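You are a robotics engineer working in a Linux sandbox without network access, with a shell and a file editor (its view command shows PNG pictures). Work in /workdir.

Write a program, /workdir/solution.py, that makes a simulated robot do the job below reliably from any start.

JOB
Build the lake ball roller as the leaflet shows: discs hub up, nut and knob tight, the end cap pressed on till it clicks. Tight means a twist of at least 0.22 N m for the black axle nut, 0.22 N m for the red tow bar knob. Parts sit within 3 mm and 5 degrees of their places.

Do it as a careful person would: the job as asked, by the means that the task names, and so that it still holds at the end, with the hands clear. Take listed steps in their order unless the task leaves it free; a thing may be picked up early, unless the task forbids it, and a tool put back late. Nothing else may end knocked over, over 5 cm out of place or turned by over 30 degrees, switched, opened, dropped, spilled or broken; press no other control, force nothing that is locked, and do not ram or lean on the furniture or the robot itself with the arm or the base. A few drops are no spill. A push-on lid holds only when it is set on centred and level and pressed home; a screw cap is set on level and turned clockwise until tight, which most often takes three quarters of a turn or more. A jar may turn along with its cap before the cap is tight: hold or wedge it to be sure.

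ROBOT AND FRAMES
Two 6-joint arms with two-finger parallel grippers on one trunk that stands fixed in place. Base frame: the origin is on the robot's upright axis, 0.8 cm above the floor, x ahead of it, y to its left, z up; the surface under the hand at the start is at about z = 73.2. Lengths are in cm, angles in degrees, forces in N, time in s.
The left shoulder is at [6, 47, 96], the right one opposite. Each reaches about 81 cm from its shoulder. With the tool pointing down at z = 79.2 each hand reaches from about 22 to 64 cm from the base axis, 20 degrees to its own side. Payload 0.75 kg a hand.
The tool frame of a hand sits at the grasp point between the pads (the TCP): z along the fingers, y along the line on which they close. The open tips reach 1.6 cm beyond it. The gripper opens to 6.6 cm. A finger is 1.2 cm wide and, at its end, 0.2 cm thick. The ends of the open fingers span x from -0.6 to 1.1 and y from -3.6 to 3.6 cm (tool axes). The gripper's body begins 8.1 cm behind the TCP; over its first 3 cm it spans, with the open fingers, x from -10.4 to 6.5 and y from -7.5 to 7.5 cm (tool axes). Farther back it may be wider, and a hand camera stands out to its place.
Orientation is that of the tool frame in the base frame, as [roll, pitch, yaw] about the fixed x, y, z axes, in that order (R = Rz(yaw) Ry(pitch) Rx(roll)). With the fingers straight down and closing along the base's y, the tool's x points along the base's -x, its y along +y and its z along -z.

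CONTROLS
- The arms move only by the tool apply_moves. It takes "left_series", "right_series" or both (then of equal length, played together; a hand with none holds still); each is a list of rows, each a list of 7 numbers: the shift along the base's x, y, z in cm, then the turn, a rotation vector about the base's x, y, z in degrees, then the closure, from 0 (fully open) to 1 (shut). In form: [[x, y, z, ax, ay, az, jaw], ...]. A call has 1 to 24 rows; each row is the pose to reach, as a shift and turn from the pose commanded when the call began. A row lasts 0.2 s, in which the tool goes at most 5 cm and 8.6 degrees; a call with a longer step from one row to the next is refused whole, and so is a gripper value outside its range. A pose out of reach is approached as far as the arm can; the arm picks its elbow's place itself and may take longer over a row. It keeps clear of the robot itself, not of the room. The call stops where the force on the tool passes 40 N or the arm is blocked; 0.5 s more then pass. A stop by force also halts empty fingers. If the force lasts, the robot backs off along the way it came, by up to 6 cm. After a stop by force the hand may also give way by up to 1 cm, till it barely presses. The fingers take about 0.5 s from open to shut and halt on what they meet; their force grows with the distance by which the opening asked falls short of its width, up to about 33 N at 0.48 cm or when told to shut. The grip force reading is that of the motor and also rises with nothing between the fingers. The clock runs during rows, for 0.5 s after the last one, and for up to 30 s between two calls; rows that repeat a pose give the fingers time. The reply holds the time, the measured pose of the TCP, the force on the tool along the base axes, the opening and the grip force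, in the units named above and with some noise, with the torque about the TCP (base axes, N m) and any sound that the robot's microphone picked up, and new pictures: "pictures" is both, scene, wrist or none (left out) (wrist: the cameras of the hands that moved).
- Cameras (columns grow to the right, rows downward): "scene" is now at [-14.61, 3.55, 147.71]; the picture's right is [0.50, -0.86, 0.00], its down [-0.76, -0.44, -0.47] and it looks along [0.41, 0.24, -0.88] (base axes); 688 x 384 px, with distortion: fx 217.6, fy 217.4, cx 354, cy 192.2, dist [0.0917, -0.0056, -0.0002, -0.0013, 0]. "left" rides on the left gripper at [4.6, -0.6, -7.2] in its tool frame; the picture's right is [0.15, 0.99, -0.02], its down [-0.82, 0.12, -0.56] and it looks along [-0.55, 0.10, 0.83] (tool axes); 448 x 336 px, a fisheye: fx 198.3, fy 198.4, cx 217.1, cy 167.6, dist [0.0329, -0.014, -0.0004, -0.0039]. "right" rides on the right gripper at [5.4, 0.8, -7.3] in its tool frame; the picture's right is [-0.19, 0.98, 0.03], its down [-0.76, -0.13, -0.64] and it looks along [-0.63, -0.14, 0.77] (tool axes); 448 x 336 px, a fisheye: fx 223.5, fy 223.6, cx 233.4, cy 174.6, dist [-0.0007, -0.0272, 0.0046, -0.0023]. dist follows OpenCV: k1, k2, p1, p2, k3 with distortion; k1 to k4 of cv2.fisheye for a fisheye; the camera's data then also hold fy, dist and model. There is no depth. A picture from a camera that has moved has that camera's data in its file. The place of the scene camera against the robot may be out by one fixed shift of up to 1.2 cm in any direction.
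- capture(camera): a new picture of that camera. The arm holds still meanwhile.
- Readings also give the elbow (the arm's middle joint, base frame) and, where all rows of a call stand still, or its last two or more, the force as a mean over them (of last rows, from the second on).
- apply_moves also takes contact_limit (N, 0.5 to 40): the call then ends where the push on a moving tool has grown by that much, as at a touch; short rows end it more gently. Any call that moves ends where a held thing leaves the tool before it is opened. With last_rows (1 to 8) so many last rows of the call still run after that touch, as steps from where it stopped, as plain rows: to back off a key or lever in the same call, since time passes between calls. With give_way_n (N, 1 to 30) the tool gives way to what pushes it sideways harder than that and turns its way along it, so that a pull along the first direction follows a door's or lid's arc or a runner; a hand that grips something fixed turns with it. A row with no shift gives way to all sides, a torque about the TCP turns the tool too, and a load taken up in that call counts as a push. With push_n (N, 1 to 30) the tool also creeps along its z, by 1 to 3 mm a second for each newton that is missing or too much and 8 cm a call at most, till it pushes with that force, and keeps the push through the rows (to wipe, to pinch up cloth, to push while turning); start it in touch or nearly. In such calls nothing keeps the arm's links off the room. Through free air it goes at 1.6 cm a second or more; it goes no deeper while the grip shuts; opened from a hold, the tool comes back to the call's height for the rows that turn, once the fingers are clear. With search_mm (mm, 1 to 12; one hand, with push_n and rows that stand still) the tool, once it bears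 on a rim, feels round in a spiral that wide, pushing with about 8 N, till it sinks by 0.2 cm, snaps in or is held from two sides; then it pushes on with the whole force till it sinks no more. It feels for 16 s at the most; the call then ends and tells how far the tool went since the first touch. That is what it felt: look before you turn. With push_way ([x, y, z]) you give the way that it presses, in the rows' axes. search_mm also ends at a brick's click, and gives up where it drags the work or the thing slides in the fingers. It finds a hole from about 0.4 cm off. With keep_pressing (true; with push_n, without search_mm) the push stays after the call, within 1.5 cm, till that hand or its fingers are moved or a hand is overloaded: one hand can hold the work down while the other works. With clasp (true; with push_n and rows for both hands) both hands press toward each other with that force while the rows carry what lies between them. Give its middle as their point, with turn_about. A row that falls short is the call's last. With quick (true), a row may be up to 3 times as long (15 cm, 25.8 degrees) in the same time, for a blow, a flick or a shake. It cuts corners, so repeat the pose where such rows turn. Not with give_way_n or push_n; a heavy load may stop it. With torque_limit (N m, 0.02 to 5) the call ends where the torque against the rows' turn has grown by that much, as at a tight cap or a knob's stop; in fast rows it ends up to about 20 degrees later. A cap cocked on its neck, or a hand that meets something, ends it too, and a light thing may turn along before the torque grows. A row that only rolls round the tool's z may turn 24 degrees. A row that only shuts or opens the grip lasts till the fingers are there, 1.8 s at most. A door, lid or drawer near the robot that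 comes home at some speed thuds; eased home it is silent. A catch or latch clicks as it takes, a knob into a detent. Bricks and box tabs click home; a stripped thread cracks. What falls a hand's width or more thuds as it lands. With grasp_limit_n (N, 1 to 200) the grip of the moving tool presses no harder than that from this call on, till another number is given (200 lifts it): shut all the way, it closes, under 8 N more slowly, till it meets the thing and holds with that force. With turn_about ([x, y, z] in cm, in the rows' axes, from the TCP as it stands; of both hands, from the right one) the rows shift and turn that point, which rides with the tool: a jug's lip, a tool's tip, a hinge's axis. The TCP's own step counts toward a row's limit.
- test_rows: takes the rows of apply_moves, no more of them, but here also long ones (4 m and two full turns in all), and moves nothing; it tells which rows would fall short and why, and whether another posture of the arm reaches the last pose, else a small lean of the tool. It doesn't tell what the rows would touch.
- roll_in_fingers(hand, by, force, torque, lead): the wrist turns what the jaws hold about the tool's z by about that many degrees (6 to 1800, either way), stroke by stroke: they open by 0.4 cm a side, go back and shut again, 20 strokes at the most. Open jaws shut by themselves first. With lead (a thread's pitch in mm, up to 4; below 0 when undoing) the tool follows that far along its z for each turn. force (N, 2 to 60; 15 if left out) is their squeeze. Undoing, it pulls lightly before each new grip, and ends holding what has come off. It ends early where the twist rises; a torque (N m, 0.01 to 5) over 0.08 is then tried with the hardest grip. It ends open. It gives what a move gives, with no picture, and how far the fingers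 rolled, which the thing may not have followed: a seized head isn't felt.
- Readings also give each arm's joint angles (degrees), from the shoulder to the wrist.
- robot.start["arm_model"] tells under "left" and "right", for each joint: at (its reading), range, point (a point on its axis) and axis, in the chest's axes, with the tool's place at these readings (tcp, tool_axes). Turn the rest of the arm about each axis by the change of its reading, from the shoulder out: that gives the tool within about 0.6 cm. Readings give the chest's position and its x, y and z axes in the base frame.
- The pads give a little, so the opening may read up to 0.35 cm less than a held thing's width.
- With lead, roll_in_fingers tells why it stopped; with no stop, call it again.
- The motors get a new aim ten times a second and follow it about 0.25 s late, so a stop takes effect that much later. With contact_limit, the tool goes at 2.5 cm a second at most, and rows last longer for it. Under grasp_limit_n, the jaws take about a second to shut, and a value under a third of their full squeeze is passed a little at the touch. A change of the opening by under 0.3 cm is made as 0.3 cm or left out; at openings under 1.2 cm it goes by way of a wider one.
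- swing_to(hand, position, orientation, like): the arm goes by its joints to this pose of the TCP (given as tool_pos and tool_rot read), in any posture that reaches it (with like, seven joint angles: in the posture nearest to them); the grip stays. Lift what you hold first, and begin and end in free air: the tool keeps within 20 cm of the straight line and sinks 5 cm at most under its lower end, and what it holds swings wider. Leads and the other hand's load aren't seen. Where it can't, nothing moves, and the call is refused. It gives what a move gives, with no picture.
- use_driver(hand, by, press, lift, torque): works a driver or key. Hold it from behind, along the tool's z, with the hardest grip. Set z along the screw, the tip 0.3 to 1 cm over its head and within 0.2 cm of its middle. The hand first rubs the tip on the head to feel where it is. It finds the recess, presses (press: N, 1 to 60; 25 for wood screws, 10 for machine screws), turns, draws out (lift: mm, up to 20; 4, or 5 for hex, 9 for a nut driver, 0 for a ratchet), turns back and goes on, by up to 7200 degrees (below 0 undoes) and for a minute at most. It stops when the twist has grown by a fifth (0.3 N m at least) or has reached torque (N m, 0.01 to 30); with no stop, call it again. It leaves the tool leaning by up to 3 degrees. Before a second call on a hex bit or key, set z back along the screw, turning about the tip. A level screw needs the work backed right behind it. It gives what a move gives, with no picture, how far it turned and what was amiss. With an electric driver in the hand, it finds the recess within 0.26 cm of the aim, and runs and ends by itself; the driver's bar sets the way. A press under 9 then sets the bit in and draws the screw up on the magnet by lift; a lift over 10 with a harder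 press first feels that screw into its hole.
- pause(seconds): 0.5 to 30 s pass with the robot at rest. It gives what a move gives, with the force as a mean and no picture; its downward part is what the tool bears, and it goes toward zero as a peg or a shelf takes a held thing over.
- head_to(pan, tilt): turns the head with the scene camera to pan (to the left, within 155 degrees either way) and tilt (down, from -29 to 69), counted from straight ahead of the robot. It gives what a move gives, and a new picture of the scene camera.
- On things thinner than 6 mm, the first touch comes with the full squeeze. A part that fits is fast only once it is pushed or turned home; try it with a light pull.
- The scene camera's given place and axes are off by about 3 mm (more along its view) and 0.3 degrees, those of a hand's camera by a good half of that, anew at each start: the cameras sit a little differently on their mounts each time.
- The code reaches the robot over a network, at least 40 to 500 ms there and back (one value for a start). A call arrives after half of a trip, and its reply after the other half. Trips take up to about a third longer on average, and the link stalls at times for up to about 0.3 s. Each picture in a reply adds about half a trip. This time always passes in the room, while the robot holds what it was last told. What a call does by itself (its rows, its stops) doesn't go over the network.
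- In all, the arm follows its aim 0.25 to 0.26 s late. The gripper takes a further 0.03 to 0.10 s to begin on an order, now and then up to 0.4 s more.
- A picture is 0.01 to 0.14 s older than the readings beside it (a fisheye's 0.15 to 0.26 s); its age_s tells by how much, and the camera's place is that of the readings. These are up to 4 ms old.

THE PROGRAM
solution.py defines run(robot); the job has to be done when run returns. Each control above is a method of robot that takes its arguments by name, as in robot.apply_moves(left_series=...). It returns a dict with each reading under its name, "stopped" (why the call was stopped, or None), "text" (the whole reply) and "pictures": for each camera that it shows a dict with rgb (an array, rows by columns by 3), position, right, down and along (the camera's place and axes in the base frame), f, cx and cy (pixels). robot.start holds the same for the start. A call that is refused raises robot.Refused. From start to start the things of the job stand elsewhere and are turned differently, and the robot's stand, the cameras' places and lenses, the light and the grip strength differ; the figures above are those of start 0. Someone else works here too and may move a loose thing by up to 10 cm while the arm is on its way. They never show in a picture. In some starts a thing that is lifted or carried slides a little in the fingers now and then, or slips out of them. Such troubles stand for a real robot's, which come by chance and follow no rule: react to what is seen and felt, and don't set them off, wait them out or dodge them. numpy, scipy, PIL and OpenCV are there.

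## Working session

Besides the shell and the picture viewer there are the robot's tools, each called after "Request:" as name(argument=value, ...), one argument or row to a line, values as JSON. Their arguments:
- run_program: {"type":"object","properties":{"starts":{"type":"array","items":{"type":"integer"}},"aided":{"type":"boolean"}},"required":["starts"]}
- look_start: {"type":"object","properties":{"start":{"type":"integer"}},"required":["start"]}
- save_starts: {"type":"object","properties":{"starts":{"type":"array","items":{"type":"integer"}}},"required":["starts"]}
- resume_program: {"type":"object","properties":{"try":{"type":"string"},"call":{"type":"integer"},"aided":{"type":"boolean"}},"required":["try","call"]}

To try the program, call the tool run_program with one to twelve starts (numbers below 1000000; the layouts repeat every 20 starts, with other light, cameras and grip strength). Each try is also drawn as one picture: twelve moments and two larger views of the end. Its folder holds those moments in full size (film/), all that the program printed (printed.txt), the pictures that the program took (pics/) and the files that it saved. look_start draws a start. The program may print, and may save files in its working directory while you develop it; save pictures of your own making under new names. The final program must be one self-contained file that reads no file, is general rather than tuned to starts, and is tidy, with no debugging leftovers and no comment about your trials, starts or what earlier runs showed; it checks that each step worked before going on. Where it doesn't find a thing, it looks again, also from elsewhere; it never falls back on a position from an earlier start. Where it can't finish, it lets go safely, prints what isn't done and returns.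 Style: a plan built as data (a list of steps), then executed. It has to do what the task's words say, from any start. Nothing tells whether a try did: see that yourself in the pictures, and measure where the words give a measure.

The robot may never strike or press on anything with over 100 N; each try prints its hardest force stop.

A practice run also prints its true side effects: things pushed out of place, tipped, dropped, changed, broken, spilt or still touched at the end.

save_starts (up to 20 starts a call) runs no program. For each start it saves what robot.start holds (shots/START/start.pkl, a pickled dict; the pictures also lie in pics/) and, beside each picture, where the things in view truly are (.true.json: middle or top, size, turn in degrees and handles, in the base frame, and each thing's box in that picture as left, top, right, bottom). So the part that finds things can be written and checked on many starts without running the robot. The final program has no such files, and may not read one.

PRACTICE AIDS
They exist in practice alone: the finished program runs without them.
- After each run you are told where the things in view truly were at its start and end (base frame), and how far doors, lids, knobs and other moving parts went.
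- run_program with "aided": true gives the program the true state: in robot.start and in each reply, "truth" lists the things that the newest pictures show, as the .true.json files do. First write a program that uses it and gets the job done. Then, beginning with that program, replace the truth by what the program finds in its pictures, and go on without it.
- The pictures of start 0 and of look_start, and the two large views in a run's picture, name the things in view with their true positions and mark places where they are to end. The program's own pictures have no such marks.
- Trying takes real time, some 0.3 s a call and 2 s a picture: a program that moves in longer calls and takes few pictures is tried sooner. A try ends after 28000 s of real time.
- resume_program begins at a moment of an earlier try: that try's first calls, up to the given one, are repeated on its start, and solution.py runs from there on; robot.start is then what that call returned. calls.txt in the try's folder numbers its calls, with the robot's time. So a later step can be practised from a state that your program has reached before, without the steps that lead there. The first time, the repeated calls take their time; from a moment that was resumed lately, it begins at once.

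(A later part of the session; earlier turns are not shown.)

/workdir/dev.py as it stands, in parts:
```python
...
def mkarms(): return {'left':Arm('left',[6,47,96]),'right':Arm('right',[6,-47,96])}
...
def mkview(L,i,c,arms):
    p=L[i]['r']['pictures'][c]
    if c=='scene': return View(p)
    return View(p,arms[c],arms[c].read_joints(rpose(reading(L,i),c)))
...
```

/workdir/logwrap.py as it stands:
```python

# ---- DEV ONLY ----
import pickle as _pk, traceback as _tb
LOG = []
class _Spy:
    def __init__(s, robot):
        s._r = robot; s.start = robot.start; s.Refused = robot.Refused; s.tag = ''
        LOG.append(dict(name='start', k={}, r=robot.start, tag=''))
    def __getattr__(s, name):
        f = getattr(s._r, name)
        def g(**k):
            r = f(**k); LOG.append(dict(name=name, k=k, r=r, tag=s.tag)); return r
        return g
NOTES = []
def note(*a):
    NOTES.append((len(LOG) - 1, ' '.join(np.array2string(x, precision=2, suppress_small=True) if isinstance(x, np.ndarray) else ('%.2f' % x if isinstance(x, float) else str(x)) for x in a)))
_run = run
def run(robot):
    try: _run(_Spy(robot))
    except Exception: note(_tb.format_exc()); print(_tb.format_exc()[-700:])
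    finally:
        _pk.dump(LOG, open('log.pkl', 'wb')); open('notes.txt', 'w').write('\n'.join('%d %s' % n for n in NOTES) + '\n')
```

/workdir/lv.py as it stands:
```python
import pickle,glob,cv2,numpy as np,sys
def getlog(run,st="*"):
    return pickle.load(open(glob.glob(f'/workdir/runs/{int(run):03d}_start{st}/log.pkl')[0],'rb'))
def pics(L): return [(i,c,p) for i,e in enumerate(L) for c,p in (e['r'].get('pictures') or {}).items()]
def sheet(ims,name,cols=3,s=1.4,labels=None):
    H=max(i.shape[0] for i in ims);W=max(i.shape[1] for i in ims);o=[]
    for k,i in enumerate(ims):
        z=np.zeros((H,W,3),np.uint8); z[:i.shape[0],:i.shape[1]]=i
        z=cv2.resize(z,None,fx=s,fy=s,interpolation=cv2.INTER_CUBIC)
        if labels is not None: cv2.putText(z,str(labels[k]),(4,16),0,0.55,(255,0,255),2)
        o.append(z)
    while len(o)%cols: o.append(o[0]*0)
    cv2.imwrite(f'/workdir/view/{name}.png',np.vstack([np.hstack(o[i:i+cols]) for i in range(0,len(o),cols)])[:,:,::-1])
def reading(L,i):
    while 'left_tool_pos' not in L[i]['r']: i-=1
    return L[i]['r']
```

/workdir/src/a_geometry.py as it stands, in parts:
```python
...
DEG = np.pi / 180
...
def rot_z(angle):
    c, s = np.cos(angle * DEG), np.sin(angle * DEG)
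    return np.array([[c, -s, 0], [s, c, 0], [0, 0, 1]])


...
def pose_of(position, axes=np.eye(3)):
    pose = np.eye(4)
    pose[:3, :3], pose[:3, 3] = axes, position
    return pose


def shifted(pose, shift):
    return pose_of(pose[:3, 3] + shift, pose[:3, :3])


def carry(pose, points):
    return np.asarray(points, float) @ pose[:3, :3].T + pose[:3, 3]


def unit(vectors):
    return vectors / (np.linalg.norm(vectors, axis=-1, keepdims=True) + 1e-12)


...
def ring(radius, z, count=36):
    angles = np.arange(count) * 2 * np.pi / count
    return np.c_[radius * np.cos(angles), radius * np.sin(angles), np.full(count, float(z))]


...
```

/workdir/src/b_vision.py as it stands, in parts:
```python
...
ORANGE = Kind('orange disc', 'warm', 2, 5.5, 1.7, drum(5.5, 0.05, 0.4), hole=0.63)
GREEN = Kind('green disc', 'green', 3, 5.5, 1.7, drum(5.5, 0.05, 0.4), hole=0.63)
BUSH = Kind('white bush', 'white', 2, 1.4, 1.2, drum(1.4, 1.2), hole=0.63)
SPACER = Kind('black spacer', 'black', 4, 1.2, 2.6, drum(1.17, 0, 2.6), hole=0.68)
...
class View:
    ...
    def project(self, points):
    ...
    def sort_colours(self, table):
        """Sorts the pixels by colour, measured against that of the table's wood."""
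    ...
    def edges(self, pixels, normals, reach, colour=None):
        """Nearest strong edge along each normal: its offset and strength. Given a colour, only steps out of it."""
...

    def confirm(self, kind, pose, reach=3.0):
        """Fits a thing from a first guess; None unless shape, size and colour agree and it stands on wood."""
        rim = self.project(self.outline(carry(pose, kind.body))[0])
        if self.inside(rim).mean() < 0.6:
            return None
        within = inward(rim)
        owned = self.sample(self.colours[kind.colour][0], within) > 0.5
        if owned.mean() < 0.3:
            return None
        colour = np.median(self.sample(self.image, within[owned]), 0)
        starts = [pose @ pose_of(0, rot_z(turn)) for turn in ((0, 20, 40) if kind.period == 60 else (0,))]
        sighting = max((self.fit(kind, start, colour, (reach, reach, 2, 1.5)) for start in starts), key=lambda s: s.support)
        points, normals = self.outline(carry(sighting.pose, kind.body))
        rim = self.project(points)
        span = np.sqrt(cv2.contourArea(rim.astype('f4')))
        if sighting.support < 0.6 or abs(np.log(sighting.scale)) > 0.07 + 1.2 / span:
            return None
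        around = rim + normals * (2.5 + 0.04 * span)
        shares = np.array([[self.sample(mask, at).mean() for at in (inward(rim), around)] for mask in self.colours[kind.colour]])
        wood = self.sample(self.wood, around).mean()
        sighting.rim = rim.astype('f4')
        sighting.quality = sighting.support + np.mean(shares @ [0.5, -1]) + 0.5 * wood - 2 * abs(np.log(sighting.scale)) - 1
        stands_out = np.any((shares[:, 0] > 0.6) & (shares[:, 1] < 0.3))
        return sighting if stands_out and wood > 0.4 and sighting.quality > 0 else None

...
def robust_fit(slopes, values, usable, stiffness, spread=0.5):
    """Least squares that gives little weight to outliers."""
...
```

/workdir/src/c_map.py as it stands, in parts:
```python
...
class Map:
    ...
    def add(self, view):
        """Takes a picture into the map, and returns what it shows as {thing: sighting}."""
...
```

```bash
cd /workdir
grep -v "^[0-9]* up " runs/009_start0/notes.txt | cut -c1-170 | awk 'NR<=46'; echo; grep -E "descend|settle" runs/009_start7/notes.txt | cut -c1-110
```

```text
25 hover white bush -135 35 0.71 True [32.07  7.32] 73.09
25 seen [32.07  7.35 74.29] 1.02
26 down [-0.95  0.75  0.02]
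27 grip 2.49 [-0.64  0.49 -0.07]
34 settle 0 [-0.49  0.3  -0.37] [ 0.13  0.43 -0.64  0.24  2.61 -1.04]
34 settle 1 [-0.09  0.03  0.02] [-0.07 -0.15  0.09  0.32  0.1  -0.28]
34 settle 2 [-0.    0.08 -0.01] [-0.14 -0.17  0.3   0.07 -0.36 -0.06]
36 descend 3.50 None [-0.1  -0.08  0.09] [ 1.2 -0.3  4.2]
37 descend 6.20 None [ 0.01 -0.19  0.19] [ 1.7 -0.5  3.8]
38 descend 8.00 None [ 0.   -0.17  0.36] [ 6.  -2.9  5.3]
39 released ht_joint angles: [-23.2, -38.5, 0.0, 111.0, 5.6, 107.8, -22.7] | right_elbow: [-6.9, -41.48, 123.21] | left joints allow a turn about the tool's z of: [40.0, 
41 hover orange disc 45 35 1.83 True [60.06 49.48] 73.06
41 seen [60.09 49.46 73.28] 1.00
42 down [ 0.32 -0.19  0.38]
43 grip 3.08 [ 0.48 -0.32  0.4 ]
48 settle 0 [-0.2   0.4  -0.51] [ 0.04  0.7  -0.49 -0.5   1.81 -0.23]
48 settle 1 [ 0.07 -0.01 -0.03] [-0.16  0.07 -0.07  0.38 -0.17 -0.31]
48 settle 2 [-0.02 -0.04 -0.02] [ 0.04 -0.05  0.14 -0.01 -0.15  0.21]
50 descend 3.50 None [-0.14 -0.11  0.01] [1.  0.1 2.9]
51 descend 6.20 None [-0.19 -0.2   0.07] [0.8 0.  3.9]
52 descend 8.00 None [-0.14 -0.09  0.02] [ 0.6 -1.4  3.3]
53 released ['heard: thud']
55 hover black spacer 15 35 0.60 True [47.96 27.82] 73.05
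55 seen [47.99 27.76 74.35] 1.02
56 down [-0.62 -0.14 -0.15]
57 grip 2.22 [-0.53 -0.2  -0.18]
62 settle 0 [ 0.09  0.3  -0.42] [ 0.18  0.74 -0.31 -1.34  0.86  0.67]
62 settle 1 [-0.02  0.1  -0.08] [-0.07  0.14 -0.16  0.06  0.39 -0.23]
62 settle 2 [0.   0.   0.07] [-0.14 -0.   -0.22  0.48  0.19 -0.37]
64 descend 3.50 None [0.44 0.   1.97] [ 4.2 -0.6 19.6]
66 descend 6.20 stopped in row 7 (left hand): the force on the tool passed its limit at 40 N (the readings are from after the stop); the commanded pose is now the measure
67 descend 8.00 None [ 0.71 -0.39  3.74] [-3.1  1.8 26.1]
68 released ['heard: thud']
71 hover green disc 90 35 1.83 True [42.76 46.18] 73.04
71 seen [42.79 46.17 73.27] 1.00
72 down [ 0.19 -0.24 -0.1 ]
73 grip 2.86 [ 0.29 -0.25 -0.1 ]
79 settle 0 [ 0.02  0.23 -0.72] [-0.22  0.31  0.88 -0.35 -0.85  0.16]
79 settle 1 [ 0.06 -0.02  0.01] [-0.14  0.19 -0.39  0.52  0.26 -0.31]
79 settle 2 [ 0.05 -0.01 -0.25] [ 0.08  0.07  0.51 -0.54 -0.71  0.43]
81 descend 3.50 None [ 0.32 -0.08  2.17] [-0.4 -0.4 20.7]
82 released []
84 hover black spacer 15 35 0.95 True [46.5  15.48] 73.05
84 seen [46.49 15.42 74.35] 1.02
85 down [ 0.15 -0.07  0.13]
86 grip 2.19 [ 0.18 -0.09  0.13]

29 settle 0 [-0.12 -0.07 -0.44] [ 0.21  0.69 -0.34  0.16  0.97 -0.47]
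29 settle 1 [-0.07 -0.01  0.02] [-0.13 -0.25  0.23  0.39 -0.29 -0.45]
29 settle 2 [-0.01  0.01  0.01] [-0.08 -0.13  0.18  0.08 -0.27 -0.34]
31 descend 3.50 None [ 0.05  0.08 -0.09] [ 1.4 -0.3  3.3]
32 descend 6.20 None [-0.06 -0.01  0.16] [ 1.1 -1.7  4.3]
33 descend 8.00 None [-0.07  0.03 -0.11] [-0.6  0.1  3.5]
43 settle 0 [-0.06  0.06 -0.28] [ 0.14  0.54 -0.33 -0.2   0.86  0.01]
43 settle 1 [ 0.01 -0.06 -0.05] [-0.06  0.01  0.04  0.29 -0.16 -0.38]
43 settle 2 [-0.04  0.07 -0.02] [-0.11 -0.18  0.27  0.02 -0.25  0.09]
45 descend 3.50 None [-0.02 -0.04 -0.03] [ 1.7 -0.3  4.3]
46 descend 6.20 None [-0.04 -0.02  0.06] [-0.2  0.7  5. ]
47 descend 8.00 None [-0.09  0.    0.04] [ 0.8 -0.6  4.8]
59 settle 0 [-0.07 -0.07 -0.17] [ 0.25  0.64 -0.73  0.1   1.28 -0.33]
59 settle 1 [ 0.07  0.1  -0.09] [-0.06  0.08  0.16 -0.33 -0.26  0.21]
59 settle 2 [ 0.   -0.1  -0.07] [-0.1   0.06 -0.02  0.56 -0.14 -0.47]
61 descend 3.50 None [-0.03  0.06 -0.03] [ 1.4 -1.3  3.6]
62 descend 6.20 None [0.24 0.04 0.85] [ 1.  -0.1 13.2]
63 descend 8.00 None [ 0.12 -0.09 -0.05] [10.6 -1.6  7.7]
73 settle 0 [ 0.11  0.32 -0.13] [-0.13  0.53 -0.44 -0.61  0.75  0.25]
73 settle 1 [ 0.   -0.12 -0.14] [ 0.14  0.09  0.18 -0.07 -0.27  0.22]
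73 settle 2 [-0.09  0.02  0.05] [-0.02  0.09 -0.4   0.37  0.74 -0.42]
75 descend 3.50 None [-0.04 -0.1  -0.05] [ 0.6 -0.3  4.2]
86 settle 0 [ 0.07  0.05 -0.06] [ 0.2   0.34 -0.25 -0.65  0.4   0.68]
86 settle 1 [ 0.06  0.02 -0.05] [-0.12  0.19 -0.18  0.21  0.07 -0.38]
86 settle 2 [-0.    0.22 -0.01] [ 0.1  -0.01  0.16 -0.92  0.14  0.89]
88 descend 3.50 None [-0.09 -0.11 -0.01] [ 1.8 -1.5  4.4]
98 settle 0 [ 0.02  0.12 -0.26] [ 0.01  0.42 -0.09 -0.35  0.34  0.3 ]
98 settle 1 [ 0.08 -0.06  0.09] [ 0.13  0.22 -0.41 -0.12  0.36 -0.08]
98 settle 2 [ 0.02  0.   -0.07] [ 0.08  0.01  0.19 -0.32 -0.22  0.33]
100 descend 3.50 None [0.07 0.14 0.09] [-0.2 -0.8  4.2]
101 descend 6.20 None [0.19 0.05 0.89] [ 0.9 -0.5 15.7]
102 descend 8.00 None [0.4  0.1  2.39] [-10.4   2.2  37.1]
```

```bash
cd /workdir && grep "stopped in" runs/009_start0/notes.txt | cut -c100-400; rm -f view/a.png; python3 -c "
from lv import *
ims=[];lab=[]
for s,I in ((0,(25,26,27,35,36,38,40,42,43,49,52,54,56,57,63,64,69,80)),(7,(30,44,60,61,87,88))):
    L=getlog(9,s)
    for i in I:
        ims.append((255*(L[i]['r']['pictures']['left']['rgb'][70:250,120:320]/255)**.75).astype('u1')); lab.append(i)
sheet(ims,'a',cols=6,s=1.6,labels=lab)
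"
```

```text
eadings are from after the stop); the commanded pose is now the measured one [0.58 0.   3.96] [-0.8  0.9  2.9]
```

View /workdir/view/a.png

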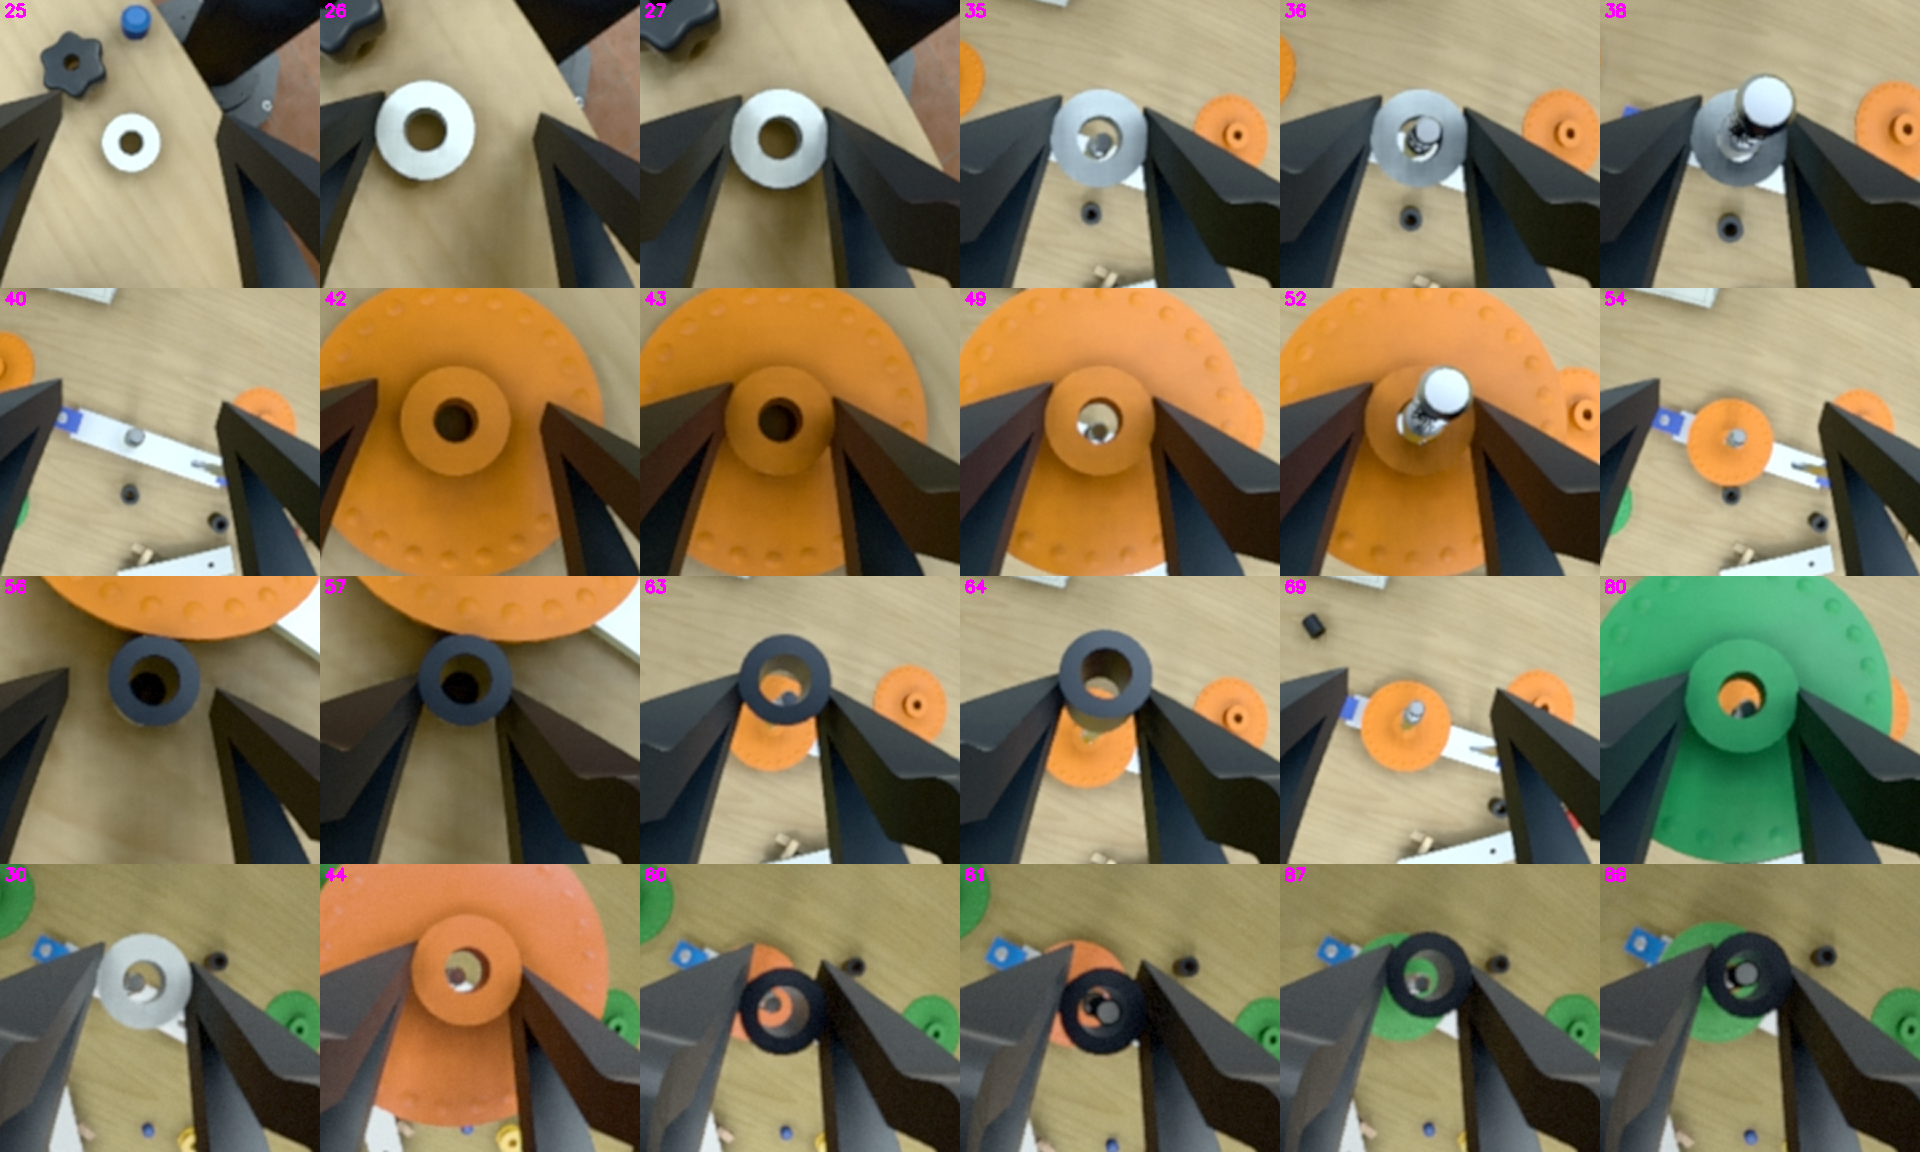

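```bash
cd /workdir
python3 - <<'E'
f='/workdir/src/b_vision.py'; s=open(f).read()
s=s.replace("    def confirm(self",'''    def seek_face(self, face, pose, reach, rises=(0.0,), turns=(0.0,)):
        """Of the poses within reach of this one, that at which a face's contours lie best on edges."""
        slopes = [cv2.Sobel(np.sqrt(self.image), cv2.CV_32F, *order) for order in ((1, 0), (0, 1))]
        tensor = np.dstack([(slopes[i] * slopes[j]).sum(2) for i, j in ((0, 0), (0, 1), (1, 1))])
        best = -1, pose
        for start in (shifted(pose @ pose_of(0, rot_z(turn)), rise * pose[:3, 2]) for rise in rises for turn in turns):
            points, pixels, normals = self.trace(face, start)
            middle = points.mean(0)
            per_cm = np.stack([self.project(middle + 0.5 * way) - self.project(middle - 0.5 * way) for way in start[:3, :2].T])
            count = int(reach * np.linalg.norm(per_cm, axis=1).max() / 1.3)
            shifts = np.mgrid[-count:count + 1, -count:count + 1].reshape(2, -1).T * reach / max(count, 1)
            shifts = shifts[np.hypot(*shifts.T) <= reach]
            at = np.clip(np.rint(pixels + (shifts @ per_cm)[:, None]).astype(int), 0, self.size - 1)
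            local = tensor[at[..., 1], at[..., 0]]
            across = np.einsum('spk,pk->sp', local, np.c_[normals[:, 0] ** 2, 2 * normals.prod(1), normals[:, 1] ** 2])
            score = (np.tanh(np.sqrt(abs(across)) / 5) * (2 * across / (local[..., 0] + local[..., 2] + 0.3) - 1)).mean(1)
            if score.max() > best[0]:
                best = score.max(), shifted(start, start[:3, :2] @ shifts[score.argmax()])
        return best[1]

    def trace(self, face, pose):
        """Points of closed contours, their pixels and their normals in the picture."""
        points = carry(pose, np.vstack(face))
        along = np.vstack([np.roll(contour, -1, 0) - np.roll(contour, 1, 0) for contour in face]) @ pose[:3, :3].T
        pixels = self.project(points)
        return points, pixels, unit(self.project(points + 0.01 * along) - pixels)[:, ::-1] * [1, -1]

    def fit_face(self, face, pose, rise=0.0, turn=0.0):
        """Fits contours to the edges; they may rise and turn by about so much. Gives the pose and its support."""
        moved = np.zeros(4)
        stiffness = np.array([0.1, 0.1, 2 / (rise ** 2 + 1e-6), 2 / ((turn * DEG) ** 2 + 1e-6)])
        for reach in (3, 2, 1.5, 1.5):
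            points, pixels, normals = self.trace(face, pose)
            offsets, strength = self.edges(pixels, normals, reach)
            moves = [*pose[:3, :3].T, np.cross(pose[:3, 2], points - pose[:3, 3])]
            slopes = np.stack([((self.project(points + 1e-3 * m) - pixels) * normals).sum(1) * 1e3 for m in moves], 1)
            change = robust_fit(slopes, offsets + slopes @ moved, strength > 4, stiffness) - moved
            moved += change
            pose = pose @ pose_of(change[:3], rot_z(change[3] / DEG))
        return pose, np.mean((strength > 4) & (abs(slopes @ change - offsets) < 0.9))

    def confirm(self''',1)
open(f,'w').write(s)
E
cat > t_face.py <<'E'
from dev import *
def replay(run,s,upto):
    L=getlog(run,s); arms=mkarms(); M=Map(list(arms.values()))
    for i,c,p in pics(L):
        if 0<i<=upto: M.add(mkview(L,i,c,arms))
    return M,arms,L
M,arms,L=replay(9,0,25)
for i,k,r,xy in ((26,BUSH,1.4,(32.1,7.4)),(42,ORANGE,1.6,(60.1,49.5)),(56,SPACER,1.2,(48,27.8)),(72,GREEN,1.6,(42.8,46.2)),(85,SPACER,1.2,(46.5,15.4))):
    v=mkview(L,i,'left',arms); v.sort_colours(M.table)
    face=[ring(r,k.height,48),ring(k.hole,k.height,32)]
    t0=time.time(); P=v.seek_face(face,pose_of([*xy,M.table]),1.2); P,sup=v.fit_face(face,P); o=[]
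    for c,rr in zip(face,(r,k.hole)):
        X,u,n=v.trace([c],P); off,st=v.edges(u,n,2.5); cen=u.mean(0); sg=np.sign(((u-cen)*n).sum()); o.append(rr*(1+sg*np.median(off)/np.linalg.norm(u-cen,axis=1).mean()))
    print(k.name,P[:3,3],round(sup,2),np.array(o),'%.2f'%(time.time()-t0),(np.linalg.inv(v.tool)@P)[:3,3],v.fit_face(face,P,1.)[0][:3,3])
E
OMP_NUM_THREADS=1 python3 t_face.py
```

```text
white bush [32.1   7.36 73.09] 1.0 [1.41 0.63] 0.01 [-0.46 -1.26  1.64] [32.11  7.37 73.16]
orange disc [60.11 49.32 73.09] 0.98 [1.61 0.66] 0.01 [-0.83 -0.35  2.26] [60.1  49.32 73.2 ]
black spacer [48.   27.58 73.09] 0.96 [1.22 0.68] 0.02 [-0.09  0.03  2.54] [47.98 27.58 73.18]
green disc [43.   46.02 73.09] 0.95 [1.61 0.66] 0.01 [-0.24 -0.18  2.09] [43.   46.01 73.17]
black spacer [46.48 15.28 73.09] 0.99 [1.21 0.68] 0.02 [-0.9  -0.14  2.34] [46.46 15.28 73.16]
```

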